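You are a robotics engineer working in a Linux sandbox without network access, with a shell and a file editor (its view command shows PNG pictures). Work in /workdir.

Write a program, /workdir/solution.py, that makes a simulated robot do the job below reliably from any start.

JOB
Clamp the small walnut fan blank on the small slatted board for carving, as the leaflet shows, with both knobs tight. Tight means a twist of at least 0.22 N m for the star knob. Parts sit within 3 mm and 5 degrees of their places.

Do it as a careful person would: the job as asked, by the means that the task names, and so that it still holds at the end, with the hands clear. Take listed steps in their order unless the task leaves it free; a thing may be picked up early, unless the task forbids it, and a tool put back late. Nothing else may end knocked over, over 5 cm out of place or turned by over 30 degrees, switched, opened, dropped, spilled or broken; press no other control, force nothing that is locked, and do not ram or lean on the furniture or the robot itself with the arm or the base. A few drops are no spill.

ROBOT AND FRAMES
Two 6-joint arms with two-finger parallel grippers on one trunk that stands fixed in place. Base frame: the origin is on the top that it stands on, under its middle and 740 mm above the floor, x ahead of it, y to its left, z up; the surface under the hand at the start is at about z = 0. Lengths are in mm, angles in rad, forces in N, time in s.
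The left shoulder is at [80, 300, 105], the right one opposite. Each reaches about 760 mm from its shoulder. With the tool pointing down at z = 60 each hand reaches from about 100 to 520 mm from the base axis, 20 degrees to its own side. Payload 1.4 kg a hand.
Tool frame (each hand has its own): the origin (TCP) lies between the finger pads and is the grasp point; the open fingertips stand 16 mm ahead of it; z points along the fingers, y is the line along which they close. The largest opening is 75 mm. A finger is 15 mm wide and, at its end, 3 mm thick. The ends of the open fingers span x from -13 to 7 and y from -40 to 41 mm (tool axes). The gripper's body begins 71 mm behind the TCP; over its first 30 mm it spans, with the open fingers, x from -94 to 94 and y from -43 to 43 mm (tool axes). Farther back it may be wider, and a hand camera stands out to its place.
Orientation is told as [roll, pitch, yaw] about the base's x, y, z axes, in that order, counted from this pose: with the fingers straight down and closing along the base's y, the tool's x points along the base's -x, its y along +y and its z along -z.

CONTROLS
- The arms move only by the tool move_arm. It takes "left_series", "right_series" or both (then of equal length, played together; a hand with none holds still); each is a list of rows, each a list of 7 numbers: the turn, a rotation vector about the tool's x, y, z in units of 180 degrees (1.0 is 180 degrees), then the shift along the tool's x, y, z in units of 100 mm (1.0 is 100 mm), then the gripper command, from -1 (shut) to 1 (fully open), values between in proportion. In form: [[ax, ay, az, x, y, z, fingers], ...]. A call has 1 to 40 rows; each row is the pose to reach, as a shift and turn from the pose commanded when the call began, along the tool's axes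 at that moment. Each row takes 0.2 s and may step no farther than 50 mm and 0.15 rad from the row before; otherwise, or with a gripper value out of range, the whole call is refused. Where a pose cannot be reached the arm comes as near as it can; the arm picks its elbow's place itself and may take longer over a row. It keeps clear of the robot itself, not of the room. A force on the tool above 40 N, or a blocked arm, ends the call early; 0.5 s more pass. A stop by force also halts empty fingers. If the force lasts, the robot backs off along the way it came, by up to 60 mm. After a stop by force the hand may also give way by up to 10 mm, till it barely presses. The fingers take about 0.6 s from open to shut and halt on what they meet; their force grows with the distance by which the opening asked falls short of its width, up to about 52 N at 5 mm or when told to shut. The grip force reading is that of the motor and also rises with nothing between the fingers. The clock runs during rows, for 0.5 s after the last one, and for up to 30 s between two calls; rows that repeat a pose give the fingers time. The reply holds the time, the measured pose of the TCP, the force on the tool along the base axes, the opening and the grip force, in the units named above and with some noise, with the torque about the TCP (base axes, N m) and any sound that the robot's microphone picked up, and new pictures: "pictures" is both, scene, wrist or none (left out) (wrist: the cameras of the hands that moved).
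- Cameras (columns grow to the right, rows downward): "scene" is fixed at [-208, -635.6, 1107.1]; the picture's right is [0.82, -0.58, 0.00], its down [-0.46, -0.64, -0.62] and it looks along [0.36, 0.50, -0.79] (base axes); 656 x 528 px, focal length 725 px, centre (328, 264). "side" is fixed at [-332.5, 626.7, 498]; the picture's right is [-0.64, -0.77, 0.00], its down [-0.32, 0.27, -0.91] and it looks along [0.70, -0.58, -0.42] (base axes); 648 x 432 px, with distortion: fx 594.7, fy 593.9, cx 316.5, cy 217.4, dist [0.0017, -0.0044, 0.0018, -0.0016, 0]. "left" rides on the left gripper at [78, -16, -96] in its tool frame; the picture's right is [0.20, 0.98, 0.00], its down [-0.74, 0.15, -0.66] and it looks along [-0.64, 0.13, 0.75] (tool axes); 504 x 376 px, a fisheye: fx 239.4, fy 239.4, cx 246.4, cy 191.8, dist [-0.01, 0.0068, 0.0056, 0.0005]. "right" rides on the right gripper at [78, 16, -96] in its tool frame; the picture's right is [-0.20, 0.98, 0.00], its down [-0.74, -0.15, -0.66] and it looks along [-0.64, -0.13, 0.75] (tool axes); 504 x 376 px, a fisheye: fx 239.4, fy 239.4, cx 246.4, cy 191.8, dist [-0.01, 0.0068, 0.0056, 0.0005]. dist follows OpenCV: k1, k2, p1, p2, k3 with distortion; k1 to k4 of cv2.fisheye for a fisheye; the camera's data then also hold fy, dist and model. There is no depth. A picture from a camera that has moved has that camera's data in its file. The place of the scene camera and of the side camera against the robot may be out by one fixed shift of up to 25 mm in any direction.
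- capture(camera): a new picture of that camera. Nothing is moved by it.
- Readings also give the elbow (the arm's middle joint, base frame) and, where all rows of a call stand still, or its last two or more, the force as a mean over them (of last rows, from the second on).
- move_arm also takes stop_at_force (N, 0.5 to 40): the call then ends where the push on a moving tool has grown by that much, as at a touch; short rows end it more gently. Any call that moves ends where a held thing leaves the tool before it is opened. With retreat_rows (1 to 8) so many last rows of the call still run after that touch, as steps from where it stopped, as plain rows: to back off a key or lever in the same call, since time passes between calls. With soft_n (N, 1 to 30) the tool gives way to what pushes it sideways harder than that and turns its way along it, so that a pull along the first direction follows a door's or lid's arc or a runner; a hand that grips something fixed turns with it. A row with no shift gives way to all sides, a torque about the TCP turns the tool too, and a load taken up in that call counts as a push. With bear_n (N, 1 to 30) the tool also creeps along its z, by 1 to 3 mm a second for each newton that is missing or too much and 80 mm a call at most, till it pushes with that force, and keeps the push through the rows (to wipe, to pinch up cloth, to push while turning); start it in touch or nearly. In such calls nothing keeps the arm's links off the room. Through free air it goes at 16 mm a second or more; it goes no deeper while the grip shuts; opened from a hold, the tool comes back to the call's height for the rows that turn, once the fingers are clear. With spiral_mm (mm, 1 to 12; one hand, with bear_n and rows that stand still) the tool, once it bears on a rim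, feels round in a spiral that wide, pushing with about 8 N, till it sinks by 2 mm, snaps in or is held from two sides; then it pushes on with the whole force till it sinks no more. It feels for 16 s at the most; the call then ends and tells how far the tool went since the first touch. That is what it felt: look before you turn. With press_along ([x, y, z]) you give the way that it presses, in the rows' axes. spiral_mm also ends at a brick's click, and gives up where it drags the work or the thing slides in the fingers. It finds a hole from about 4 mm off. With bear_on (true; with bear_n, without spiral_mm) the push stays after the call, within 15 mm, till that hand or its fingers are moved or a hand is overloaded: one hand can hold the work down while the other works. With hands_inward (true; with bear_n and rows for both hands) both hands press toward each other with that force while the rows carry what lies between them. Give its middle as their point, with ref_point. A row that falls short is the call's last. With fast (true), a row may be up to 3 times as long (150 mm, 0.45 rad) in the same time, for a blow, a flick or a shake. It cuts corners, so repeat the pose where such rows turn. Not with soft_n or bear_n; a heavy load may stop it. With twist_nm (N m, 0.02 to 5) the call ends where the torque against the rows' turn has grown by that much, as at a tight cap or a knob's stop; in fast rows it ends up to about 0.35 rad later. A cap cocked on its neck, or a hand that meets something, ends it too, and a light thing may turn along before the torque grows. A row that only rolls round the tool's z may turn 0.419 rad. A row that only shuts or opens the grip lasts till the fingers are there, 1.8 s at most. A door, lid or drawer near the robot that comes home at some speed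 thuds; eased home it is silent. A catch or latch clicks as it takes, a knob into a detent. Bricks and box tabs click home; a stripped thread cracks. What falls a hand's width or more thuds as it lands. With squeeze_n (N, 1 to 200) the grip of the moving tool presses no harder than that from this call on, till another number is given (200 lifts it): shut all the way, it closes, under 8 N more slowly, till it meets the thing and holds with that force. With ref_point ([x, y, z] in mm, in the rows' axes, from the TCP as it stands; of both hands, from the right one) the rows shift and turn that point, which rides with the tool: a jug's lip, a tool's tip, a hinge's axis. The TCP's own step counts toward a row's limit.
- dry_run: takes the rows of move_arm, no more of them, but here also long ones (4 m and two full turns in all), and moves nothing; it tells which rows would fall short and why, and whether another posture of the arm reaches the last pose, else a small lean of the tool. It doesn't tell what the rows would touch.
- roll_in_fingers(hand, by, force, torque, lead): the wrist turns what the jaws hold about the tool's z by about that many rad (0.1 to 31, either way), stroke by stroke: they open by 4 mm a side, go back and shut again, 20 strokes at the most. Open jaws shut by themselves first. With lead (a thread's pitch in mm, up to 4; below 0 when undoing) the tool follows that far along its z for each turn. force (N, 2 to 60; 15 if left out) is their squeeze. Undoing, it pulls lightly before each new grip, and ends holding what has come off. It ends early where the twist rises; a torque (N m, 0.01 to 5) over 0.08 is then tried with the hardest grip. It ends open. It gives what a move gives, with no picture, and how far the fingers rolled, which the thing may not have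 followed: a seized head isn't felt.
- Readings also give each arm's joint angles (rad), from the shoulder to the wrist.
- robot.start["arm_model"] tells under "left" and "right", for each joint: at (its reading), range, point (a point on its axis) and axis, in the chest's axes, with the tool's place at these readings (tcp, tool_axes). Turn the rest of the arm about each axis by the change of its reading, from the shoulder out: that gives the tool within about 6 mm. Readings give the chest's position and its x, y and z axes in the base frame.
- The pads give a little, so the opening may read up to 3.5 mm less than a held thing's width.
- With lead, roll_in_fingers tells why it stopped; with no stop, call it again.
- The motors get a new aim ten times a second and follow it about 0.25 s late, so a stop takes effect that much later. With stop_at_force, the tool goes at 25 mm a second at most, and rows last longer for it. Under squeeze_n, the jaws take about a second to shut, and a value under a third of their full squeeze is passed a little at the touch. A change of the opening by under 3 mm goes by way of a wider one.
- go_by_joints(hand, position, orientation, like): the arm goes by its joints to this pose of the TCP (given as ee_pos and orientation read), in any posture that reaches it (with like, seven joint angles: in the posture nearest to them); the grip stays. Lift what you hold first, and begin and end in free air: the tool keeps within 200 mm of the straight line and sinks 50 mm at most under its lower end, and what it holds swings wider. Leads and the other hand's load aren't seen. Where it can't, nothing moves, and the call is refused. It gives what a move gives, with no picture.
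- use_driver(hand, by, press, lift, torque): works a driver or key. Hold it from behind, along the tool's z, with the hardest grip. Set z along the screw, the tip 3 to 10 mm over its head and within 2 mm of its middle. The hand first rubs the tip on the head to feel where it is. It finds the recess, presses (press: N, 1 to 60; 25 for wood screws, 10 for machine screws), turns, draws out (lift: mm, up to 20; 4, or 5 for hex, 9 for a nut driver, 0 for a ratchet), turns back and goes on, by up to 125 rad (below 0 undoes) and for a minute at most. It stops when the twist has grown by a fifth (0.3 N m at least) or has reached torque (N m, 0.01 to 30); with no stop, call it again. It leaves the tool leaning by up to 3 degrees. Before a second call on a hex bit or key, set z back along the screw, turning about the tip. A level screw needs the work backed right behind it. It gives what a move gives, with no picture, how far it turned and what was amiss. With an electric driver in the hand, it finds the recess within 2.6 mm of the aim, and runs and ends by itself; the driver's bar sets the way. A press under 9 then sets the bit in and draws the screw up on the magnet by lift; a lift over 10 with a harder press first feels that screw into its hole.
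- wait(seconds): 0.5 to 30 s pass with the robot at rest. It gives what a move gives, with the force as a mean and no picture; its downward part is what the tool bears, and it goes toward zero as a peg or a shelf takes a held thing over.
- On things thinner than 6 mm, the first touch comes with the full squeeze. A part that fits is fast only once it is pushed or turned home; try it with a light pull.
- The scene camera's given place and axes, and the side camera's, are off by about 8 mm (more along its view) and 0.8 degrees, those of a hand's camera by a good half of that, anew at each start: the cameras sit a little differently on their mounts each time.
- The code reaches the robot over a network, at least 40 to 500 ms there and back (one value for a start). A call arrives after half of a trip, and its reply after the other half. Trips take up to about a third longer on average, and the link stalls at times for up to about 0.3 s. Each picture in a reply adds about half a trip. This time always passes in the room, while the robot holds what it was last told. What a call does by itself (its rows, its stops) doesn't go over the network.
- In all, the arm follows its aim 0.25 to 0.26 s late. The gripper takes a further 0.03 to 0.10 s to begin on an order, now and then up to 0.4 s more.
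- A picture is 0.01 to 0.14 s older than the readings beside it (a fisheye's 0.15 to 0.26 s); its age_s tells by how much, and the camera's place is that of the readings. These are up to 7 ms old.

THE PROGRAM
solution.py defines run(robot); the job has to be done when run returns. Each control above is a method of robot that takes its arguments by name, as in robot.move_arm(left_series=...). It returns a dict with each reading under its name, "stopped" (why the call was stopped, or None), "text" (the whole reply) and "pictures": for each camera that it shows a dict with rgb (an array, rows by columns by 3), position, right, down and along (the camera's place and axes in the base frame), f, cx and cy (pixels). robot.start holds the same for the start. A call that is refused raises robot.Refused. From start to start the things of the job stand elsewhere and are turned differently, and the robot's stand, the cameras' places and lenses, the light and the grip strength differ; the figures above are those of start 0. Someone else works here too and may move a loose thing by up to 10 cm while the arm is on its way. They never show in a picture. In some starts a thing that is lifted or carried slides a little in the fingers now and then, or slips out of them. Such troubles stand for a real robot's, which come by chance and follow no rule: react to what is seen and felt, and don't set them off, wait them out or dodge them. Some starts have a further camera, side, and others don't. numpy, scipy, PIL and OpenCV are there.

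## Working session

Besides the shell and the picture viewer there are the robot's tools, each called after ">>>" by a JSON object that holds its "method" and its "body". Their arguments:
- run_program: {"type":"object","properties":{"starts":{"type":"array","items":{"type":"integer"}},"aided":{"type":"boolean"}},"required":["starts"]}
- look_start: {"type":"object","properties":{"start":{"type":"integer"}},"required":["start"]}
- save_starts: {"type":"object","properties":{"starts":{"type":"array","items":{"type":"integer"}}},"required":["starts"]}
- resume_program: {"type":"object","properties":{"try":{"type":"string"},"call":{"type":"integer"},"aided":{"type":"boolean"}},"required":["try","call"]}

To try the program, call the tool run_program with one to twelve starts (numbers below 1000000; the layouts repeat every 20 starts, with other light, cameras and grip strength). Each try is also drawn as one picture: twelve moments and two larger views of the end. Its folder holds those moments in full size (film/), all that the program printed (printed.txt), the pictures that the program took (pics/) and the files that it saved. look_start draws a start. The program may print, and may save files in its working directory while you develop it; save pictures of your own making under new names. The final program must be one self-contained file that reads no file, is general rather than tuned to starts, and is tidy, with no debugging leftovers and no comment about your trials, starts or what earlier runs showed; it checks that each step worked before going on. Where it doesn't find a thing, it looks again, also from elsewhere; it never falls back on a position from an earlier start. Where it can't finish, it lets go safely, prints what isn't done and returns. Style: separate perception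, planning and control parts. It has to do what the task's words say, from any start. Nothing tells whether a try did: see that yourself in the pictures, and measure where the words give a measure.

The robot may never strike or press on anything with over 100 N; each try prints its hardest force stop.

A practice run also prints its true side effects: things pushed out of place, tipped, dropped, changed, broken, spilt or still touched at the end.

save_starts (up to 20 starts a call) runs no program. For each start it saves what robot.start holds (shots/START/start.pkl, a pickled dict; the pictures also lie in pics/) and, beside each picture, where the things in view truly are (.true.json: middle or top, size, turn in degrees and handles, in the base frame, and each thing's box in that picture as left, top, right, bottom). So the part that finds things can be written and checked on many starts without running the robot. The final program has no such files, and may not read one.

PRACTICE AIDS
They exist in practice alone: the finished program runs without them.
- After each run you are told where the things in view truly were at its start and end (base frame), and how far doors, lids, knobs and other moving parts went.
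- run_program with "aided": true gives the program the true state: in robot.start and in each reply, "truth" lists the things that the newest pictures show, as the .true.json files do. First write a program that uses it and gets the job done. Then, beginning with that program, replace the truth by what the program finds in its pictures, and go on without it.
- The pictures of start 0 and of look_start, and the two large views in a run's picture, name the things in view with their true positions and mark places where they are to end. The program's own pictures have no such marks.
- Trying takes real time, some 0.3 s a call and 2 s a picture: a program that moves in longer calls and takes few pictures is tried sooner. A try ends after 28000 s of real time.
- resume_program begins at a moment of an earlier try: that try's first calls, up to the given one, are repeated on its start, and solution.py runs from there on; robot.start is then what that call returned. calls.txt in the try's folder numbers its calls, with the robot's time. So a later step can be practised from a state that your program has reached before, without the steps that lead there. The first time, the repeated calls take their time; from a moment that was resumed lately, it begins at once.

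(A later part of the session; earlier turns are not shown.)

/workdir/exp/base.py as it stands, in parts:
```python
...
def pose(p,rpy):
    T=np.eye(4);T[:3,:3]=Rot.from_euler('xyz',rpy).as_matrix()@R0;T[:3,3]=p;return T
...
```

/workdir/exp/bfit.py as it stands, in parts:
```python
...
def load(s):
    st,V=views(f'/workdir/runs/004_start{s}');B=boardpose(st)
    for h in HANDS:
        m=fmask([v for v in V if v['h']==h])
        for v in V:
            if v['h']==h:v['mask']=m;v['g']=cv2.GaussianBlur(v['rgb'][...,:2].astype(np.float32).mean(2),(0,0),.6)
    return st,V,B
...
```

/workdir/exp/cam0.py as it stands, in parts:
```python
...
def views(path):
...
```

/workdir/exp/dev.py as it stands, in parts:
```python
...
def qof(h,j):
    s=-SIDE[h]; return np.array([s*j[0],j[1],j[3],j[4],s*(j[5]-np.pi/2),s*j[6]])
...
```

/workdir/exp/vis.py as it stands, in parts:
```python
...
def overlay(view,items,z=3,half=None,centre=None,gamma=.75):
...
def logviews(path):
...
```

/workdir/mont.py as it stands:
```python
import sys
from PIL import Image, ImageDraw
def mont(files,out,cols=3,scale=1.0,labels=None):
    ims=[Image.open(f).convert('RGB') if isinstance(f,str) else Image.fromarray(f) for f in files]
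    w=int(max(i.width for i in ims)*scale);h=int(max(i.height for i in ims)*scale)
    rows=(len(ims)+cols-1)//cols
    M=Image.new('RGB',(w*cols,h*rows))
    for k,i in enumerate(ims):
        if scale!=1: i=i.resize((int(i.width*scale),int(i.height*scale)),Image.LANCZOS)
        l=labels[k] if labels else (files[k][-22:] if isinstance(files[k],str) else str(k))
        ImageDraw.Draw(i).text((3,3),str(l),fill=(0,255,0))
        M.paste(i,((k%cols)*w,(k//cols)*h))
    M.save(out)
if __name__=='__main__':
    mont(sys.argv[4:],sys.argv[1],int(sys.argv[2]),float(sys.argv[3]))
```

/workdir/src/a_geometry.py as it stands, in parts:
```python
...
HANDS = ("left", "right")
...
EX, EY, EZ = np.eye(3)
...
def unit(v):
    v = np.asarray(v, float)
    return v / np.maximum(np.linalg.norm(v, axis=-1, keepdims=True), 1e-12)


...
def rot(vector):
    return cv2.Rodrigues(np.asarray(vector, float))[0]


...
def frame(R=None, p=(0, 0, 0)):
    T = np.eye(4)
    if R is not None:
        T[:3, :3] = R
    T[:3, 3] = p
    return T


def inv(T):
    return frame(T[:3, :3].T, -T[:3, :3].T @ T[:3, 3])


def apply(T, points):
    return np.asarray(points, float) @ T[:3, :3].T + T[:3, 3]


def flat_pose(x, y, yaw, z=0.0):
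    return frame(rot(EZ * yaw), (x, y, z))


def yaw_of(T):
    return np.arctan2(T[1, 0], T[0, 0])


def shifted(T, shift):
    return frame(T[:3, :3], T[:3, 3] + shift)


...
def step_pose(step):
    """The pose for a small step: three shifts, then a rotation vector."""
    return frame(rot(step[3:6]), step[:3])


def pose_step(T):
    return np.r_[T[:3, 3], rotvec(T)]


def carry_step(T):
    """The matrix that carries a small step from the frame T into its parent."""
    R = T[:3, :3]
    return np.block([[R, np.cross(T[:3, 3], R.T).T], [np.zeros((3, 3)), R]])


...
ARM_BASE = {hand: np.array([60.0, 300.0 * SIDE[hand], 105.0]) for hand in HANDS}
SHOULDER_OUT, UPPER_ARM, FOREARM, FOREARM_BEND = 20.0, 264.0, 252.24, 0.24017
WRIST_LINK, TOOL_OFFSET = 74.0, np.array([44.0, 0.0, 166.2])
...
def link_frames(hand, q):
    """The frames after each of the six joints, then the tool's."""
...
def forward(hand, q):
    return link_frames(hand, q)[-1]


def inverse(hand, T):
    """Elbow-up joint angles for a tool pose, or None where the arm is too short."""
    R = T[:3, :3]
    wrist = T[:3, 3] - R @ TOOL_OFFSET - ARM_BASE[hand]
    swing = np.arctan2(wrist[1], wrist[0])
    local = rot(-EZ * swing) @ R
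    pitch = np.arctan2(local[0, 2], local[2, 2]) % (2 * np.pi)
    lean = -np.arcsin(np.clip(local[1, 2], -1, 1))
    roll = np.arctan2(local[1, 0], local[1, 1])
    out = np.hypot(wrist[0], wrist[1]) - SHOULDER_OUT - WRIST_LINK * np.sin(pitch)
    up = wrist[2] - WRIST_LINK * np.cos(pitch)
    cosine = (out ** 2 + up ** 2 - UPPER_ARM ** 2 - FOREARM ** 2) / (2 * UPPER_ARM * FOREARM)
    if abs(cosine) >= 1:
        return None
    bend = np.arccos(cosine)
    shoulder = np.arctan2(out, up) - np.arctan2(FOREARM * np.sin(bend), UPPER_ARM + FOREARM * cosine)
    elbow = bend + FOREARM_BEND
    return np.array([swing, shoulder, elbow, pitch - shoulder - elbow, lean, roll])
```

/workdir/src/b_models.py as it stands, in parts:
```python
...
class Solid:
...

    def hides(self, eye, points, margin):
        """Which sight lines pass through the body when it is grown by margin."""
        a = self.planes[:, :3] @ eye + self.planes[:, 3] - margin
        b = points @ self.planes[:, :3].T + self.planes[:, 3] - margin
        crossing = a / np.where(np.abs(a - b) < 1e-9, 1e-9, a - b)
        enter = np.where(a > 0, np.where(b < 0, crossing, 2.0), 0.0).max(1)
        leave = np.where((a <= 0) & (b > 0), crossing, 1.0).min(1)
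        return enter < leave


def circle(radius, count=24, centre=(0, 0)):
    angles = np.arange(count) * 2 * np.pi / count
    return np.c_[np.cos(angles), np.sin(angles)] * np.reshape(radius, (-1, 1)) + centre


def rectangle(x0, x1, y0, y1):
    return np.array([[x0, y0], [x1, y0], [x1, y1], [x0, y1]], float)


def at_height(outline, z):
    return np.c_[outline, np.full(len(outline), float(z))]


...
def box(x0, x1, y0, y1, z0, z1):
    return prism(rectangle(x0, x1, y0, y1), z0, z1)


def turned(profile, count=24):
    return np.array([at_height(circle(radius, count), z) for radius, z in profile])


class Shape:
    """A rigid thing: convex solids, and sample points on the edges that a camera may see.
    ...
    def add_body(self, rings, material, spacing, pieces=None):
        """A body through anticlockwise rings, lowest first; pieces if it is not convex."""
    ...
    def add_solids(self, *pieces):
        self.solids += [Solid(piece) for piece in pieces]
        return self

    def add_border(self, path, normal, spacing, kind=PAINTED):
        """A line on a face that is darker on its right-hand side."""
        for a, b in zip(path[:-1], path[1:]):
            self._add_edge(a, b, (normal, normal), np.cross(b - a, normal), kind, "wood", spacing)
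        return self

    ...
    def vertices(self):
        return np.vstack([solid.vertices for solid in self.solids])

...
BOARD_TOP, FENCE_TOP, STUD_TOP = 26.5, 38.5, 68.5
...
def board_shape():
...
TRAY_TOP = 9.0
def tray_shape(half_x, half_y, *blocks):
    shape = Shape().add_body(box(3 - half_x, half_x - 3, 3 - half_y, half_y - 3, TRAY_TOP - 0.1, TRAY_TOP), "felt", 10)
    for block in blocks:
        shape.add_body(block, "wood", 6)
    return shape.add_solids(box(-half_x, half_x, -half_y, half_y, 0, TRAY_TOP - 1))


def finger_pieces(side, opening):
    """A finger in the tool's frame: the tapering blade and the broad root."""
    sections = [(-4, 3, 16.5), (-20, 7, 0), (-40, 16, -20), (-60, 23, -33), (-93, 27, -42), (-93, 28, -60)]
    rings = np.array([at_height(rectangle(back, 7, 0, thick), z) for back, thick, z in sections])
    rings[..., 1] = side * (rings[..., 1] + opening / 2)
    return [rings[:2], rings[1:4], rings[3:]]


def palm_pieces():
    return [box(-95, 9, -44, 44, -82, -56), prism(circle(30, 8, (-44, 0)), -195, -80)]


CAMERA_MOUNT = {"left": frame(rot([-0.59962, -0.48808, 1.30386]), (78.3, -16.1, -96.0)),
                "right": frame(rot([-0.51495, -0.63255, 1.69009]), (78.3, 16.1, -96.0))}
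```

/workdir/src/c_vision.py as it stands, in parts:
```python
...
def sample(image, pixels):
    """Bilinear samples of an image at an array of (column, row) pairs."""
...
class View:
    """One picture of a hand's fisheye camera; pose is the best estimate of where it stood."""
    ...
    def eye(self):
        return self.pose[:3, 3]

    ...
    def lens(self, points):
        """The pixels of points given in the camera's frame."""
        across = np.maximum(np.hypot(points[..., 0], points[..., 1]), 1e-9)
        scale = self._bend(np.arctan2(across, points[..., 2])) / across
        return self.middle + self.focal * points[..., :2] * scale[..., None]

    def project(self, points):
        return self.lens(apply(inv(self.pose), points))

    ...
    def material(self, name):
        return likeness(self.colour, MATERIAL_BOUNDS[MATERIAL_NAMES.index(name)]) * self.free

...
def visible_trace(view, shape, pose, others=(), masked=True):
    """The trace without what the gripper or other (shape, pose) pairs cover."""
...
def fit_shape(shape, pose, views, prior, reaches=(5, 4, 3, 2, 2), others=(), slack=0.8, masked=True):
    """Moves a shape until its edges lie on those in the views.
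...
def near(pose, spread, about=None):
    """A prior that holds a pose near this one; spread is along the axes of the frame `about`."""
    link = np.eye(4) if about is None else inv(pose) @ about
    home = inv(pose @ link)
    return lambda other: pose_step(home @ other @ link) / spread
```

View /workdir/v/a.png

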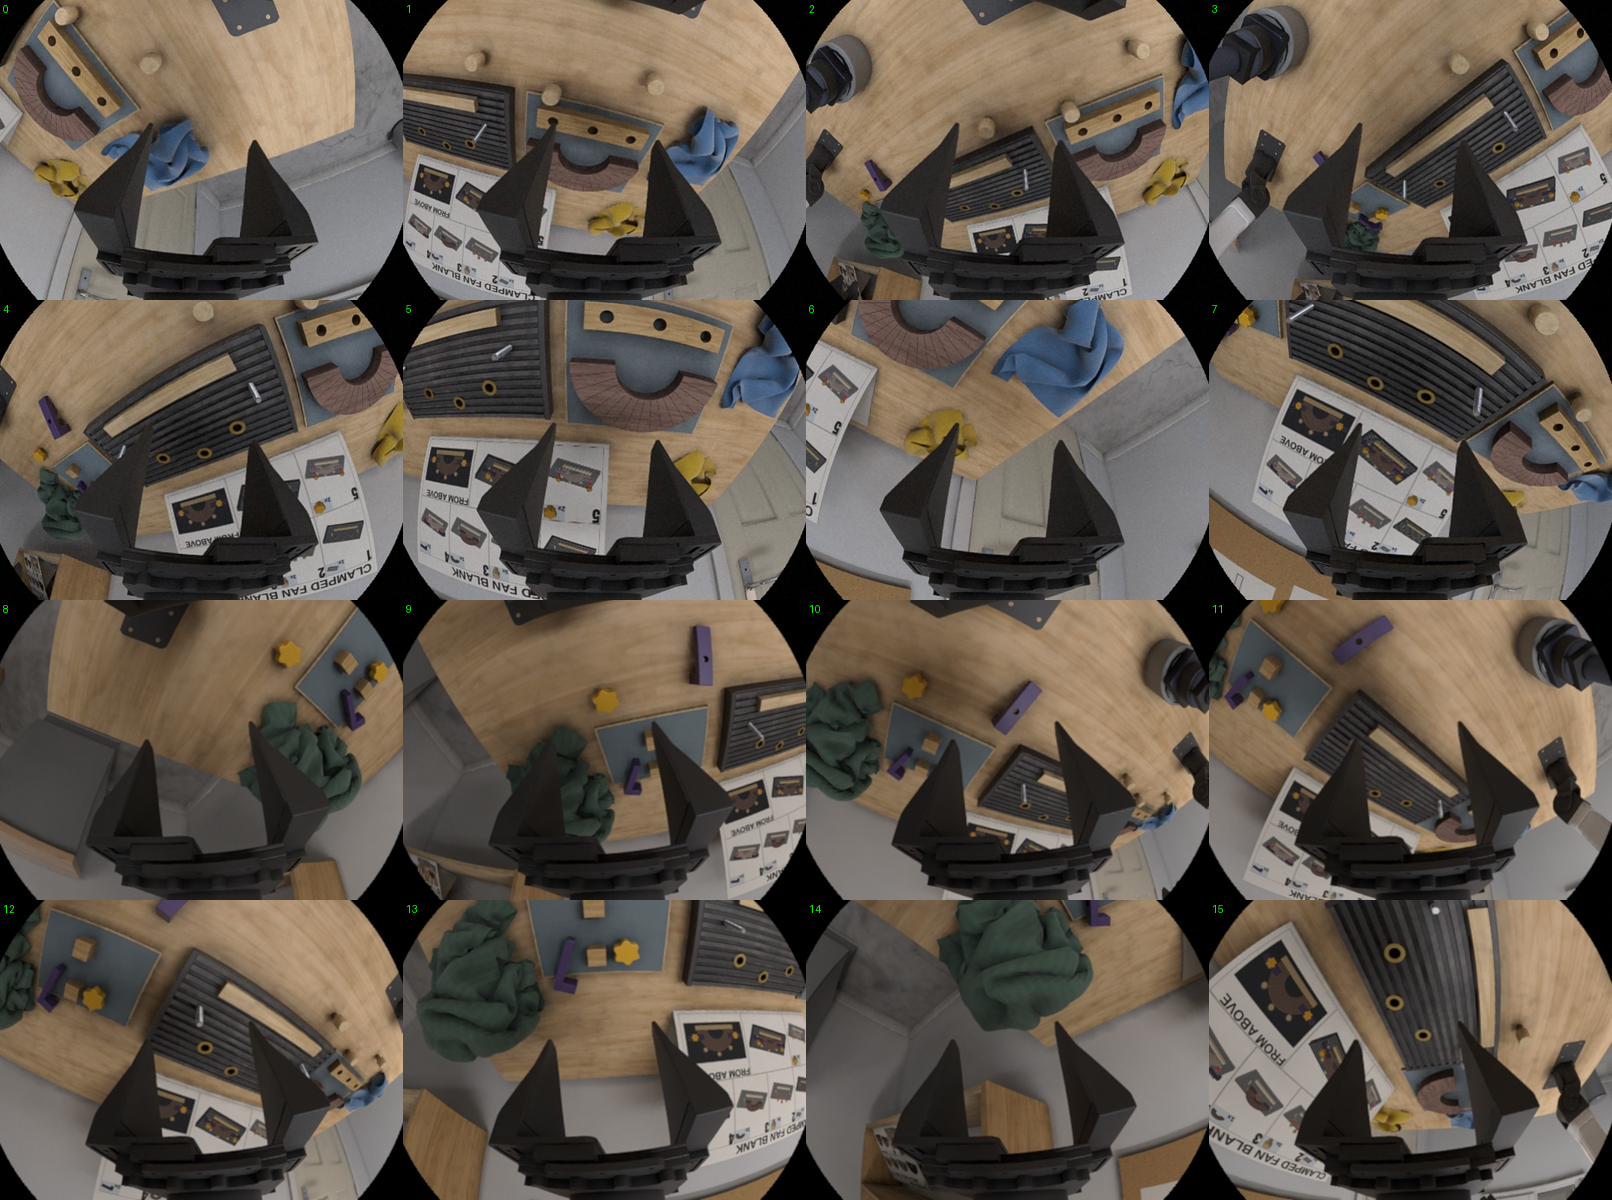

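```bash
cd /workdir && export OMP_NUM_THREADS=1 OPENBLAS_NUM_THREADS=1 && python3 - <<'E'
s=open('src/a_geometry.py').read()
i=s.index('def inverse(')
s=s[:i]+'''def inverse(hand, T):
    """Elbow-up joint angles for one tool pose or many; NaN where the arm is too short."""
    R = T[..., :3, :3]
    x, y, z = np.moveaxis(T[..., :3, 3] - R @ TOOL_OFFSET - ARM_BASE[hand], -1, 0)
    swing = np.arctan2(y, x)
    cos, sin = np.cos(swing)[..., None], np.sin(swing)[..., None]
    ahead, across = cos * R[..., 0, :] + sin * R[..., 1, :], cos * R[..., 1, :] - sin * R[..., 0, :]
    pitch = np.arctan2(ahead[..., 2], R[..., 2, 2]) % (2 * np.pi)
    lean = -np.arcsin(np.clip(across[..., 2], -1, 1))
    roll = np.arctan2(across[..., 0], across[..., 1])
    out = np.hypot(x, y) - SHOULDER_OUT - WRIST_LINK * np.sin(pitch)
    up = z - WRIST_LINK * np.cos(pitch)
    cosine = (out ** 2 + up ** 2 - UPPER_ARM ** 2 - FOREARM ** 2) / (2 * UPPER_ARM * FOREARM)
    bend = np.arccos(np.where(np.abs(cosine) < 1, cosine, np.nan))
    shoulder = np.arctan2(out, up) - np.arctan2(FOREARM * np.sin(bend), UPPER_ARM + FOREARM * cosine)
    elbow = bend + FOREARM_BEND
    return np.stack([swing, shoulder, elbow, pitch - shoulder - elbow, lean, roll], -1)
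'''
open('src/a_geometry.py','w').write(s)
s=open('src/b_models.py').read()
s=s.replace('''def palm_pieces():''','''def finger_outline(hand):
    """The edges of the open fingers that the hand's camera sees against the room."""
    front = np.c_[np.full(7, 6.5), [3.0, 4.0, 5.5, 6.7, 9.3, 13.65, 17.75], [14, 8, 0, -8, -16, -26, -36]]
    tip = np.array([[5, 0.7, 17.35], [5, 1.5, 17.35]])
    back = np.c_[[-27, -20.8, -13.5, -6], np.zeros(4), [-14, -4, 6, 14]]
    shape = Shape().add_solids(palm_pieces()[1])
    for side, (path, spacing) in itertools.product((1, -1), ((front, 1.5), (tip, 0.25), (back, 1.5))):
        shape.add_border(((path + EY * FULL_OPENING / 2) * [1, side, 1])[::side], unit([1, 0, -1]), spacing)
    return shape


def palm_pieces():''').replace("def finger_outline(hand)","def finger_outline()").replace('''def finger_pieces(side''','''FULL_OPENING = 75.0


def finger_pieces(side''')
s+='''BOARD = board_shape()
'''
open('src/b_models.py','w').write(s)
E
cat > src/d_calibration.py <<'E'
from c_vision import *

# =============================================================================
# Perception: where the arms, their cameras and the board truly are
# =============================================================================

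JOINT_AXES = (EZ, EY, EY, EY, EX, EZ)
LINK_MASSES = ((1, (0, 0, 130), 1.2), (2, (-30, 0, 130), 1.0), (3, (0, 0, 50), 0.45),
               (4, (0, 0, 20), 0.4), (5, (10, 0, 80), 0.7))


def gravity_torques(hand, q):
    frames = link_frames(hand, q)
    torques = np.zeros(6)
    for link, centre, mass in LINK_MASSES:
        for joint in range(1, link + 1):
            arm = apply(frames[link], centre) - frames[joint][:3, 3]
            axis = frames[joint][:3, :3] @ JOINT_AXES[joint]
            torques[joint] += 9.81e-3 * mass * (arm[0] * axis[1] - arm[1] * axis[0])
    return torques


class ArmModel:
    """How an arm departs from its readings.

    The values are four groups of six: the step of its base, its joints' offsets, their give
    (backlash of the first joint, sag of the others) and the step of the camera's mount.
    """

    USUAL = np.r_[0, 0, 0, 0, -0.014, 0, np.zeros(6), -0.002, 0.001, 0.0008, 0.007, 0.0125, 0.0015, np.zeros(6)]
    SPREAD = np.r_[12, 6, 5, 0.005, 0.006, 0.005, np.radians([1, 0.8, 0.7, 2, 2, 2.7]),
                   0.001, 0.001, 0.001, 0.004, 0.005, 0.005, 4, 4, 4, 0.006, 0.006, 0.006]

    def __init__(self, hand):
        self.hand = hand
        self.values = self.USUAL.copy()

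    @property
    def base(self):
        origin = frame(None, ARM_BASE[self.hand])
        return origin @ step_pose(self.values[:6]) @ inv(origin)

    @property
    def mount(self):
        return CAMERA_MOUNT[self.hand] @ step_pose(self.values[18:])

    def _strain(self, q, swing_lag):
        return np.r_[swing_lag, gravity_torques(self.hand, q)[1:]]

    def _error(self, q, swing_lag):
        return self.values[6:12] + self.values[12:18] * self._strain(q, swing_lag)

    def tool(self, q, swing_lag=0.0):
        return self.base @ forward(self.hand, q + self._error(q, swing_lag))

    def rough_joints(self, tools):
        return inverse(self.hand, inv(self.base) @ tools) - self.values[6:12]

    def joints(self, tool):
        """The readings at which the tool truly has this pose."""
        rough = self.rough_joints(tool)
        return rough + self.values[6:12] - self._error(np.nan_to_num(rough), 0.0)

    def slopes(self, q, swing_lag, end):
        """How a frame that rides on the tool steps, in its own axes, with the first 18 values."""
        frames = link_frames(self.hand, q + self._error(q, swing_lag))
        back = inv(frames[-1] @ end)
        turns = np.array([carry_step(back @ link)[:, 3:] @ axis for link, axis in zip(frames, JOINT_AXES)]).T
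        return np.c_[carry_step(back @ frame(None, ARM_BASE[self.hand])), turns, turns * self._strain(q, swing_lag)]


def root_weight(information, spread):
    """Whitens a measured step that has this information and a further independent spread."""
    covariance = np.linalg.inv(information + 1e-6 * np.eye(6)) + np.diag(np.square(spread))
    return np.linalg.inv(np.linalg.cholesky(covariance))


def board_marks():
    """Points on and around the board, with positive weights where it is dark."""
    groups = [(at_height(circle(radius, 10, bush), BOARD_TOP), weight)
              for bush in BUSHES for radius, weight in ((9.7, -1.5), (17, 1.5))]
    line = np.linspace(-1, 1, 16)[:, None]
    for half_x, y0, y1, z, weight in ((100, -72, -60, FENCE_TOP, -1), (116, -86, -44, BOARD_TOP + 6, 1),
                                      (150, -80, 80, BOARD_TOP, 0.5), (175, -105, 105, BOARD_TOP / 2, -0.5)):
        corners = at_height(rectangle(-half_x, half_x, y0, y1), z)
        groups += [(((a + b) + (b - a) * line)[::1 if a[1] == b[1] else 2] / 2, weight)
                   for a, b in zip(corners, np.roll(corners, 1, 0))]
    return np.vstack([g for g, _ in groups]), np.concatenate([np.full(len(g), w) for g, w in groups])


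def align_board(view, board):
    """The board's pose after a search over all the ways in which the camera may be turned."""
    points, weights = board_marks()
    angles = np.radians(np.arange(-7, 7.1))
    turns = Rotation.from_rotvec(list(itertools.product(angles, angles, angles[1::2]))).as_matrix()
    darkness = cv2.GaussianBlur(2 * view.material("board") - view.free, (0, 0), 1.2)
    scores = sample(darkness, view.lens(apply(inv(view.pose) @ board, points) @ turns.transpose(0, 2, 1))) @ weights
    return view.pose @ frame(turns[scores.argmax()]) @ inv(view.pose) @ board


@dataclass
class Sighting:
    """The board's pose in the frame of one view's camera."""
    view: View
    board: np.ndarray
    information: np.ndarray
    support: float
    era: int = 0


def sight_board(view, board, spread, others=(), reaches=(7, 5, 3, 2, 2)):
    fit = fit_shape(BOARD, board, [view], near(board, np.repeat(spread, 3), view.pose), reaches, others, slack=0.01)
    if fit.support < 25 or fit.quality < 0.45:
        return None
    to_board = carry_step(inv(fit.pose) @ view.pose)
    return Sighting(view, inv(view.pose) @ fit.pose, to_board.T @ fit.information @ to_board, fit.support)


class Calibration:
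    """Both arms' models and the board's place, fitted to every sighting of the board.

    An era is a span of time in which the board has not been moved.
    """

    def __init__(self, rest_joints):
        self.arms = {hand: ArmModel(hand) for hand in HANDS}
        self.rest_joints = rest_joints
        self.fingers = {}
        self.sightings = []
        self.eras = np.zeros((1, 3))

    @property
    def board(self):
        return flat_pose(*self.eras[-1])

    def place(self, view):
        arm = self.arms[view.hand]
        view.place(arm.tool(view.joints, view.swing_lag) @ arm.mount, arm.mount)
        return view

    def measure_mount(self, views):
        """Finds the open fingers in one hand's views, which tells how its camera sits."""
        blend = np.percentile([view.picture["rgb"] for view in views], 70, axis=0)
        view = View(views[0].hand, dict(views[0].picture, rgb=blend), FULL_OPENING, views[0].bench)
        view.pose, outline, tool = np.eye(4), finger_outline(), inv(view.mount)
        prior = near(tool, ArmModel.SPREAD[18:], np.eye(4))
        fit = max((fit_shape(outline, shifted(tool, (x, y, 0)), [view], prior, (10, 7, 5, 3, 2), slack=0.01, masked=False)
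                   for x, y in itertools.product((-6, 0, 6), repeat=2)), key=lambda fit: fit.support)
        to_tool = carry_step(inv(fit.pose))
        weight = root_weight(to_tool.T @ fit.information @ to_tool, np.repeat([0.2, 0.001], 3))
        self.fingers[view.hand] = fit.pose, weight
        self.solve()

    def _equations(self):
        """Yields the hand, its slopes, the era, its slopes and the misses, all whitened."""
        for hand, arm in self.arms.items():
            yield hand, np.diag(1 / arm.SPREAD), 0, 0, (arm.USUAL - arm.values) / arm.SPREAD
            q = self.rest_joints[hand]
            slopes = np.c_[arm.slopes(q, 0, np.eye(4)), np.zeros((6, 6))]
            yield hand, slopes[:3] / 3, 0, 0, (inv(arm.tool(q)) @ forward(hand, q))[:3, 3] / 3
        for hand, (tool, weight) in self.fingers.items():
            yield hand, np.c_[np.zeros((6, 18)), weight], 0, 0, weight @ pose_step(inv(tool @ self.arms[hand].mount))
        for sighting in self.sightings:
            view = self.place(sighting.view)
            expected = inv(view.pose) @ flat_pose(*self.eras[sighting.era])
            miss = pose_step(expected @ inv(sighting.board))
            weight = root_weight(sighting.information, np.repeat([0.5, 0.002], 3))
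            weight /= np.sqrt(1 + np.sum((weight @ miss) ** 2) / self.tolerance ** 2)
            slopes = np.c_[self.arms[view.hand].slopes(view.joints, view.swing_lag, view.mount), np.eye(6)]
            sliding = carry_step(inv(view.pose) @ flat_pose(*self.eras[sighting.era][:2], 0))[:, [0, 1, 5]]
            yield view.hand, weight @ slopes, sighting.era, -weight @ sliding, weight @ miss

    def solve(self, tolerances=(5, 5)):
        for self.tolerance in tolerances:
            rows, misses = [], []
            for hand, slopes, era, sliding, miss in self._equations():
                block = np.zeros((len(miss), 48 + self.eras.size))
                block[:, 24 * HANDS.index(hand):][:, :24] = slopes
                block[:, 48 + 3 * era:][:, :3] = sliding
                rows.append(block)
                misses.append(miss)
            A = np.vstack(rows)
            step = np.linalg.solve(A.T @ A + 1e-6 * np.eye(A.shape[1]), A.T @ np.concatenate(misses))
            for arm, change in zip(self.arms.values(), step[:48].reshape(2, 24)):
                arm.values += change
            self.eras += step[48:].reshape(-1, 3)
E
cat > src/e_finding.py <<'E'
from d_calibration import *

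# =============================================================================
# Perception: finding the things on the bench
# =============================================================================

BENCH_LOW, BENCH_HIGH = np.array([-60.0, -760.0]), np.array([720.0, 760.0])


def bench_grid(cell):
    return np.stack(np.meshgrid(*map(np.arange, BENCH_LOW, BENCH_HIGH, (cell, cell)), indexing="ij"), -1)


def plan_view(views, material, z, cell):
    """A map of one level, from -1 to 1 by whether it shows the material, and 0 where unseen."""
    grid = bench_grid(cell)
    points = np.dstack([grid, np.full(grid.shape[:2], z)])
    total, weights = np.zeros((2, *grid.shape[:2]))
    for view in views:
        steepness = unit(view.eye - points)[..., 2] ** 4
        both = sample(np.dstack([2 * view.material(material) - view.free, view.free]), view.project(points))
        total += steepness * both[..., 0]
        weights += steepness * both[..., 1]
    return (total / (weights + 0.05)).astype(np.float32)


def find_flat(views, material, z, covers, reach, cell=5.0):
    """The level pose at which a patch of a material fits best, and a score of up to 1.

    covers tells for points in the patch's own frame whether they belong to it.
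    """
    plan = plan_view(views, material, z, cell)
    span = np.arange(-(reach // cell) - 4, reach // cell + 5) * cell
    offsets = np.stack(np.meshgrid(span, span, indexing="ij"), -1)
    best = -1.0, None
    for yaw in np.radians(np.arange(0, 360, 4)):
        inside = covers(*np.moveaxis(offsets @ rot(EZ * yaw)[:2, :2], -1, 0)).astype(np.float32)
        pattern = 2 * inside - cv2.dilate(inside, cv2.getStructuringElement(cv2.MORPH_ELLIPSE, (9, 9)))
        scores = cv2.filter2D(plan, -1, pattern / np.abs(pattern).sum(), borderType=cv2.BORDER_CONSTANT)
        if scores.max() > best[0]:
            best = scores.max(), flat_pose(*BENCH_LOW + cell * np.array(np.unravel_index(scores.argmax(), plan.shape)), yaw)
    return best[::-1]


def sees(view, point, distance):
    return np.linalg.norm(view.eye - point) < distance and sample(view.free, view.project(point)) > 0.9


def find_board(calibration, views):
    """Finds the board in views of arms that are not yet calibrated, and calibrates them on it."""
    rough, _ = find_flat(views, "board", BOARD_TOP, lambda x, y: (abs(x) < 160) & (abs(y) < 90), 185)
    useful = [view for view in views if np.linalg.norm(view.eye - rough[:3, 3]) < 400
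              and visible_trace(view, BOARD, rough)[1] > 0.5]
    options = [[s for view in useful if (s := sight_board(view, align_board(view, guess), (12, 0.04)))]
               for guess in (rough, rough @ flat_pose(0, 0, np.pi))]
    sightings = max(options, key=lambda option: sum(s.support for s in option))
    if not sightings:
        return False
    clearest = max(sightings, key=lambda s: s.support)
    board = clearest.view.pose @ clearest.board
    calibration.eras[-1] = *board[:2, 3], yaw_of(board)
    calibration.sightings = sightings
    calibration.solve((100, 50, 20, 10, 5, 5))
    calibration.sightings = [s for view in useful
                             if (s := sight_board(calibration.place(view), calibration.board, (5, 0.02)))]
    calibration.solve((20, 10, 5))
    return True
E
cat > t2.py <<'E'
import sys,time;sys.path.insert(0,'exp')
from vis import *
from e_finding import *
import d_calibration as dc
from dev import qof
of=dc.fit_shape
def spy(*a,**k):
    f=of(*a,**k)
    if a[0] is BOARD: print('%s%.2f/%d'%(a[2][0].hand[0],f.quality,f.support),end=' ')
    return f
dc.fit_shape=spy
for s in map(int,sys.argv[1:]):
    st,V=logviews(f'runs/004_start{s}');t=time.time()
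    C=Calibration({h:qof(h,st[h+'_joint angles']) for h in HANDS});S=[]
    for h in HANDS:
        P=[v for v in V if v.hand==h][:7];C.measure_mount(P);S+=[C.place(v) for v in P]
    print(s,'t',round(time.time()-t,1),[C.arms[h].values[18:21] for h in HANDS])
    print(find_board(C,S),C.eras,[(x['centre'],np.radians(x['yaw']).round(2)) for x in st['truth'] if 'slatted' in x['name']],round(time.time()-t,1))
    B0=C.board;old={id(v):inv(B0)@C.place(v).tool for v in V}
    for v in V:
        if v not in S and visible_trace(C.place(v),BOARD,C.board)[1]>.3:
            g=sight_board(v,C.board,(4,.015))
            if g:C.sightings.append(g);C.solve((10,))
    C.solve();print();print(C.eras,round(time.time()-t,1),[round(float(np.linalg.norm((inv(C.board)@C.place(v).tool-old[id(v)])[:3,3]))) for v in V])
E
python3 t2.py 0 18
```

```text
0 t 0.4 [array([-4.81, -1.88, -3.72]), array([-0.83, -1.23, -3.78])]
l0.30/90 l0.41/121 l0.36/138 r0.22/62 r0.46/93 l0.90/284 l0.91/330 l0.84/241 r0.82/211 r0.74/196 l0.90/284 l0.91/330 l0.84/242 r0.82/211 r0.74/196 True [[350.08  29.59  -1.57]] [([350.0, 30.0, 34.0], np.float64(-1.57))] 2.4
l0.85/276 l0.87/278 l0.75/205 l0.91/297 l0.89/347 l0.91/284 l0.91/283 l0.87/305 l0.89/348 l0.86/294 l0.89/297 l0.86/291 l0.90/282 l0.71/274 l0.86/208 l0.72/270 l0.72/227 l0.81/221 l0.85/146 l0.76/162 l0.86/219 l0.87/138 r0.70/268 r0.83/282 r0.76/273 r0.70/225 r0.70/252 r0.74/258 r0.80/282 r0.88/322 r0.82/264 r0.76/286 r0.79/211 r0.89/294 r0.84/301 r0.80/239 r0.88/318 r0.84/253 r0.67/170 r0.82/225 r0.78/147 r0.66/121 
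[[350.32  29.71  -1.57]] 7.1 [1, 1, 1, 1, 0, 1, 1, 1, 1, 1, 0, 1, 0, 1, 1, 0, 0, 0, 0, 1, 1, 0, 1, 2, 1, 1, 1, 2, 2, 1, 1, 2, 3, 3, 2, 2, 2, 2, 2, 2, 2, 2, 2, 1, 2, 1, 2, 2, 1, 1, 3, 2, 1, 2, 2, 2, 2, 2, 3, 2, 2, 2]
18 t 0.4 [array([0.69, 5.3 , 6.5 ]), array([ 2.06,  0.87, -3.12])]
l0.87/201 l0.89/267 r0.71/159 r0.78/260 l0.26/45 l0.17/52 r0.29/70 r0.34/107 l0.87/202 l0.89/267 r0.70/158 r0.78/260 True [[324.    -9.48   3.09]] [([326.0, -10.0, 34.0], np.float64(3.11))] 1.6
l0.86/323 l0.82/273 l0.87/238 l0.91/279 l0.91/281 l0.90/240 l0.89/288 l0.89/267 l0.91/305 l0.92/269 l0.89/272 l0.89/272 l0.90/284 l0.87/264 l0.90/280 l0.80/203 l0.71/135 l0.68/83 l0.85/198 r0.75/274 r0.76/281 r0.82/250 r0.83/302 r0.78/260 r0.74/280 r0.81/257 r0.79/257 r0.76/255 r0.77/237 r0.81/244 r0.79/223 r0.80/279 r0.80/327 r0.80/280 r0.88/314 r0.80/138 r0.70/106 r0.83/154 r0.81/135 
[[324.44 -10.31   3.1 ]] 5.3 [2, 1, 1, 1, 1, 1, 1, 1, 1, 1, 1, 1, 1, 1, 1, 1, 1, 1, 1, 1, 1, 2, 1, 1, 1, 1, 1, 1, 1, 4, 3, 1, 1, 1, 1, 3, 0, 1, 1, 2, 1, 1, 1, 1, 1, 2, 1, 1, 1, 1, 1, 1, 3, 2, 2, 2, 2, 1, 4, 3]
```

```bash
cd /workdir && export OMP_NUM_THREADS=1 OPENBLAS_NUM_THREADS=1 && sed -i 's/fit.quality < 0.45/fit.quality < 0.53/' src/d_calibration.py && sed -i 's/^dc.fit_shape=spy/#/' t2.py && python3 t2.py 5 8 12 13
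python3 - <<'E'
import pickle
L=pickle.load(open('/workdir/runs/004_start0/log.pkl','rb'))
for t in L[0][2]['truth']: print(t)
print([ (n,o['text']) for n,k,o in L if n=='move_arm'][3])
E
```

```text
5 t 0.5 [array([ 0.42,  1.41, -0.56]), array([-3.88,  2.82, -2.96])]
True [[350.13  28.81  -1.57]] [([350.0, 30.0, 34.0], np.float64(-1.57))] 2.6

[[349.79  29.69  -1.57]] 6.7 [2, 2, 1, 1, 1, 1, 1, 0, 0, 0, 1, 1, 1, 1, 1, 1, 1, 1, 1, 1, 1, 1, 0, 1, 1, 1, 1, 1, 1, 1, 1, 5, 3, 3, 3, 3, 2, 3, 2, 3, 3, 2, 2, 2, 2, 3, 2, 2, 2, 2, 2, 2, 3, 2, 2, 3, 3, 3, 2, 3]
8 t 0.5 [array([ 5.14, -0.57, -0.69]), array([ 1.08, -0.17, -4.32])]
True [[347.14  25.84  -1.54]] [([348.0, 27.0, 34.0], np.float64(-1.54))] 1.9

[[347.96  26.41  -1.54]] 4.6 [1, 1, 1, 1, 0, 1, 1, 1, 1, 1, 1, 1, 1, 0, 1, 1, 1, 1, 1, 1, 1, 1, 1, 1, 1, 1, 1, 1, 1, 3, 2, 2, 2, 2, 2, 2, 1, 1, 1, 1, 1, 1, 2, 1, 2, 2, 2, 1, 2, 2, 1, 1, 2, 2, 2, 2, 2, 2]
12 t 0.5 [array([-3.01, -0.88, -4.85]), array([-0.39,  1.57, -3.8 ])]
True [[312.39 162.03   3.07]] [([314.0, 162.0, 34.0], np.float64(3.07))] 2.3

[[313.02 162.08   3.08]] 5.2 [1, 1, 0, 0, 0, 1, 2, 1, 1, 1, 1, 1, 1, 0, 1, 1, 1, 1, 1, 1, 1, 1, 1, 2, 2, 2, 2, 1, 1, 1, 1, 10, 4, 7, 10, 8, 4, 8, 10, 10, 12, 9, 10, 11, 13, 13, 13, 6, 11, 13, 13, 13, 12, 6, 9, 7, 12, 11, 8, 7]
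13 t 0.5 [array([ 2.63, -2.24, -0.33]), array([ 4.23, -1.86, 10.07])]
True [[345.29  28.69  -1.55]] [([345.0, 30.0, 34.0], np.float64(-1.55))] 2.3

[[346.21  29.3   -1.54]] 6.4 [1, 0, 0, 1, 1, 0, 0, 1, 1, 1, 1, 1, 1, 1, 0, 1, 0, 1, 1, 1, 1, 1, 1, 1, 1, 1, 1, 1, 1, 1, 1, 3, 2, 1, 1, 1, 2, 3, 0, 1, 0, 0, 0, 1, 1, 2, 1, 1, 1, 1, 2, 2, 1, 0, 2, 2, 2, 2, 1, 1, 2, 2]
{'name': 'small slatted board', 'centre': [350.0, 30.0, 34.0], 'size': [320.0, 180.0, 68.0], 'yaw': -90.0, 'tilt': 0, 'foot_top_z': [0.0, 69.0]}
{'name': 'small walnut fan blank', 'centre': [398.0, 320.0, 20.0], 'size': [200.0, 100.0, 22.0], 'yaw': -90.0, 'tilt': 0, 'foot_top_z': [9.0, 31.0]}
{'name': 'pine bench dog', 'centre': [247.0, 252.0, 19.0], 'size': [24.0, 24.0, 38.0], 'yaw': 138.0, 'tilt': 0, 'foot_top_z': [0.0, 38.0]}
{'name': 'pine bench dog', 'centre': [194.0, 375.0, 19.0], 'size': [24.0, 24.0, 38.0], 'yaw': -38.0, 'tilt': 0, 'foot_top_z': [0.0, 38.0]}
{'name': 'pine bench dog', 'centre': [216.0, 134.0, 19.0], 'size': [24.0, 24.0, 38.0], 'yaw': -46.0, 'tilt': 0, 'foot_top_z': [0.0, 38.0]}
{'name': 'hold-down clamp', 'centre': [400.0, -305.0, 20.0], 'size': [82.0, 22.0, 34.0], 'yaw': 156.0, 'tilt': 90, 'foot_top_z': [9.0, 31.0]}
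{'name': 'hold-down clamp', 'centre': [202.0, -174.0, 8.0], 'size': [82.0, 22.0, 34.0], 'yaw': 168.0, 'tilt': 18, 'foot_top_z': [-21.0, 37.0]}
{'name': 'star knob', 'centre': [233.0, -318.0, 13.0], 'size': [37.0, 32.0, 26.0], 'yaw': 64.0, 'tilt': 0, 'foot_top_z': [0.0, 26.0]}
{'name': 'star knob', 'centre': [382.0, -228.0, 22.0], 'size': [37.0, 32.0, 26.0], 'yaw': -114.0, 'tilt': 0, 'foot_top_z': [9.0, 35.0]}
{'name': 'blank board', 'centre': [360.0, 320.0, 14.0], 'size': [220.0, 200.0, 28.0], 'yaw': -90.0, 'tilt': 0, 'foot_top_z': [0.0, 28.0]}
{'name': 'clamp board', 'centre': [353.0, -259.0, 16.0], 'size': [190.0, 140.0, 31.0], 'yaw': -92.0, 'tilt': 0, 'foot_top_z': [0.0, 31.0]}
{'name': 'green t-shirt', 'centre': [408.0, -460.0, 44.0], 'corners': [[260.0, -395.0, 7.0], [307.0, -545.0, 2.0], [483.0, -523.0, 61.0], [479.0, -370.0, 3.0]], 'top_z': 144.0, 'own_corners': [[400.0, -366.0, 3.0], [427.0, -470.0, 2.0], [279.0, -379.0, 12.0], [467.0, -391.0, 1.0]], 'lies_open': 0.12, 'neck': [376.0, -570.0, 4.0]}
{'name': 'blue duster', 'centre': [284.0, 524.0, 15.0], 'corners': [[210.0, 566.0, 2.0], [204.0, 474.0, 21.0], [396.0, 462.0, 8.0], [390.0, 620.0, 1.0]], 'top_z': 54.0, 'own_corners': [[260.0, 517.0, 6.0], [215.0, 492.0, 1.0], [394.0, 495.0, 1.0], [390.0, 620.0, 1.0]], 'lies_open': 0.35}
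{'name': 'yellow duster', 'centre': [601.0, 471.0, 17.0], 'corners': [[499.0, 463.0, 1.0], [648.0, 396.0, 24.0], [673.0, 521.0, 14.0], [551.0, 537.0, 1.0]], 'top_z': 58.0, 'own_corners': [[516.0, 501.0, 1.0], [499.0, 463.0, 1.0], [676.0, 467.0, 1.0], [649.0, 538.0, 3.0]], 'lies_open': 0.29}
{'name': 'clamping leaflet', 'centre': [600.0, 76.0, 133.0], 'size': [420.0, 193.0, 265.0], 'yaw': -89.0, 'tilt': 0, 'foot_top_z': [0.0, 265.0]}
('move_arm', "t: 15.1\nleft_ee_pos: [204.7, 314.8, 158.5]\nleft_orientation: [0.0, 0.007, 0.101]\nleft_force: [1.1, 0.2, 1.7]\nleft_mean force: [-0.33, 0.26, -0.24]\nleft_moment: [0.03, -0.04, 0.02]\nleft_gripper_width: 75.0\nleft_gripper_force: 0.1\nleft_joint angles: [-0.101, -0.3, 0.0, 1.946, 1.501, 1.571, -0.002]\nleft_elbow: [1.9, 293.9, 356.8]\nright_ee_pos: [286.4, -369.4, 274.6]\nright_orientation: [0.002, -0.546, -0.299]\nright_force: [1.0, 0.1, 0.5]\nright_mean force: [0.87, 0.42, 0.44]\nright_moment: [0.01, -0.01, -0.01]\nright_gripper_width: 75.0\nright_gripper_force: 0.0\nright_joint angles: [-0.298, -0.295, 0.0, 1.494, 1.396, 1.569, 0.0]\nright_elbow: [6.3, -283.0, 358.0]\nleft joints allow a turn about the tool's z of: [1.222, -1.222]\nchest position: [0.1, 0.1, 104.9]\nchest axes: [[1.0, 0.0, 0.0], [0.0, 1.0, 0.0], [0.0, 0.0, 1.0]]")
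```

```bash
cd /workdir && export OMP_NUM_THREADS=1 OPENBLAS_NUM_THREADS=1 && python3 - <<'E'
s=open('src/b_models.py').read()
s=s.replace('''    def hides(self, eye, points, margin):
        """Which''','''    def skin(self, spacing):
        """Points spread over the surface."""
        mix = np.array([(i, j, 24 - i - j) for i in range(25) for j in range(25 - i)]) / 24
        points = (mix @ self.vertices[ConvexHull(self.vertices).simplices]).reshape(-1, 3)
        points = points[np.argsort(-np.linalg.norm(points - self.centre, axis=1))]
        return points[np.unique(points // spacing, axis=0, return_index=True)[1]]

    def hides(self, eye, points, margin):
        """Which''')
s=s.replace('''FULL_OPENING = 75.0
''','''def leaflet_shape():
    """Its frame lies in the middle of its front foot, with y toward its back."""
    side = [(0, 0), (193, 0), (135, 265)]
    return Shape().add_body(np.array([[(x, y, z) for y, z in side] for x in (-210, 210)], float), "paper", 10)


FULL_OPENING = 75.0
''')
s+='''LEAFLET = leaflet_shape()
TRAYS = (tray_shape(110, 100, box(-85, 85, -88, -54, TRAY_TOP, 28)),
         tray_shape(95, 70, box(-6, 20, 22, 48, TRAY_TOP, 31), box(-6, 20, -48, -22, TRAY_TOP, 31)))
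'''
open('src/b_models.py','w').write(s)
E
cat > exp/prep.py <<'E'
import sys,time,os;sys.path.insert(0,'/workdir/exp')
from vis import *
from e_finding import *
from dev import qof
def prep4(s):
    st,V=logviews(f'/workdir/runs/004_start{s}');f=f'/workdir/v/cal4_{s}.pkl'
    C=Calibration({h:qof(h,st[h+'_joint angles']) for h in HANDS});S=[v for h in HANDS for v in [v for v in V if v.hand==h][:7]]
    if not os.path.exists(f):
        for h in HANDS:C.measure_mount([v for v in S if v.hand==h])
        find_board(C,[C.place(v) for v in S])
        for v in V:
            if v not in S and visible_trace(C.place(v),BOARD,C.board)[1]>.3:
                g=sight_board(v,C.board,(4,.015))
                if g:C.sightings.append(g);C.solve((10,))
        C.solve();pickle.dump(([a.values for a in C.arms.values()],C.eras),open(f,'wb'))
    vals,C.eras=pickle.load(open(f,'rb'))
    for a,x in zip(C.arms.values(),vals):a.values=x
    for v in V:C.place(v)
    return st,V,S,C
E
cat > t2.py <<'E'
import sys;sys.path.insert(0,'exp')
from prep import *
ims=[]
for s in (0,5,8,12,13,18):
    st,V,S,C=prep4(s);t=time.time()
    T,sc=find_flat(S,'paper',0,lambda x,y:(abs(x)<215)&(y>0)&(y<60),225)
    f=fit_shape(LEAFLET,T,[v for v in S if np.linalg.norm(v.eye-T[:3,3])<480],near(T,[20,20,.1,.02,.001,.05]),(12,8,5,3,2),[(BOARD,C.board)])
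    print(s,T[:2,3],round(np.degrees(yaw_of(T))),round(sc,2),f.pose[:3,3],np.degrees(Rotation.from_matrix(f.pose[:3,:3]).as_euler('xyz')),round(f.quality,2),[(x['centre'],x['yaw']) for x in st['truth'] if 'leaflet' in x['name']],round(time.time()-t,1))
    if s in(0,12,18):
        ims.append(np.dstack([(plan_view(S,m,z,2)*127+128).astype(np.uint8) for m,z in(('paper',0),('wood',0),('felt',9))])[::-1,::-1].copy())
        ims.append(overlay(S[4],[(LEAFLET,f.pose)],1))
mont(ims,'v/a.png',2)
E
python3 t2.py
```

```text
0 [505.  80.] -92 0.56 [507.81  74.9    0.03] [ -0.42   0.   -89.47] 0.86 [([600.0, 76.0, 133.0], -89.0)] 0.7
5 [510. 160.] -92 0.58 [511.3  158.87   0.02] [ -0.2    0.02 -91.43] 0.81 [([605.0, 156.0, 133.0], -91.0)] 0.5
8 [485.  10.] -88 0.58 [486.29   9.33   0.02] [ -2.06  -0.   -88.27] 0.82 [([579.0, 13.0, 133.0], -88.0)] 0.6
12 [515. 140.] -92 0.54 [516.11 131.79   0.02] [ -0.36   0.03 -89.61] 0.76 [([610.0, 131.0, 133.0], -90.0)] 0.7
13 [485.  -5.] -92 0.55 [489.06  -6.82   0.03] [ -0.17   0.02 -89.05] 0.79 [([580.0, -5.0, 133.0], -89.0)] 0.6
18 [510.  35.] -92 0.51 [510.62  30.49   0.02] [ -0.01   0.   -90.22] 0.83 [([605.0, 30.0, 133.0], -90.0)] 0.7
```

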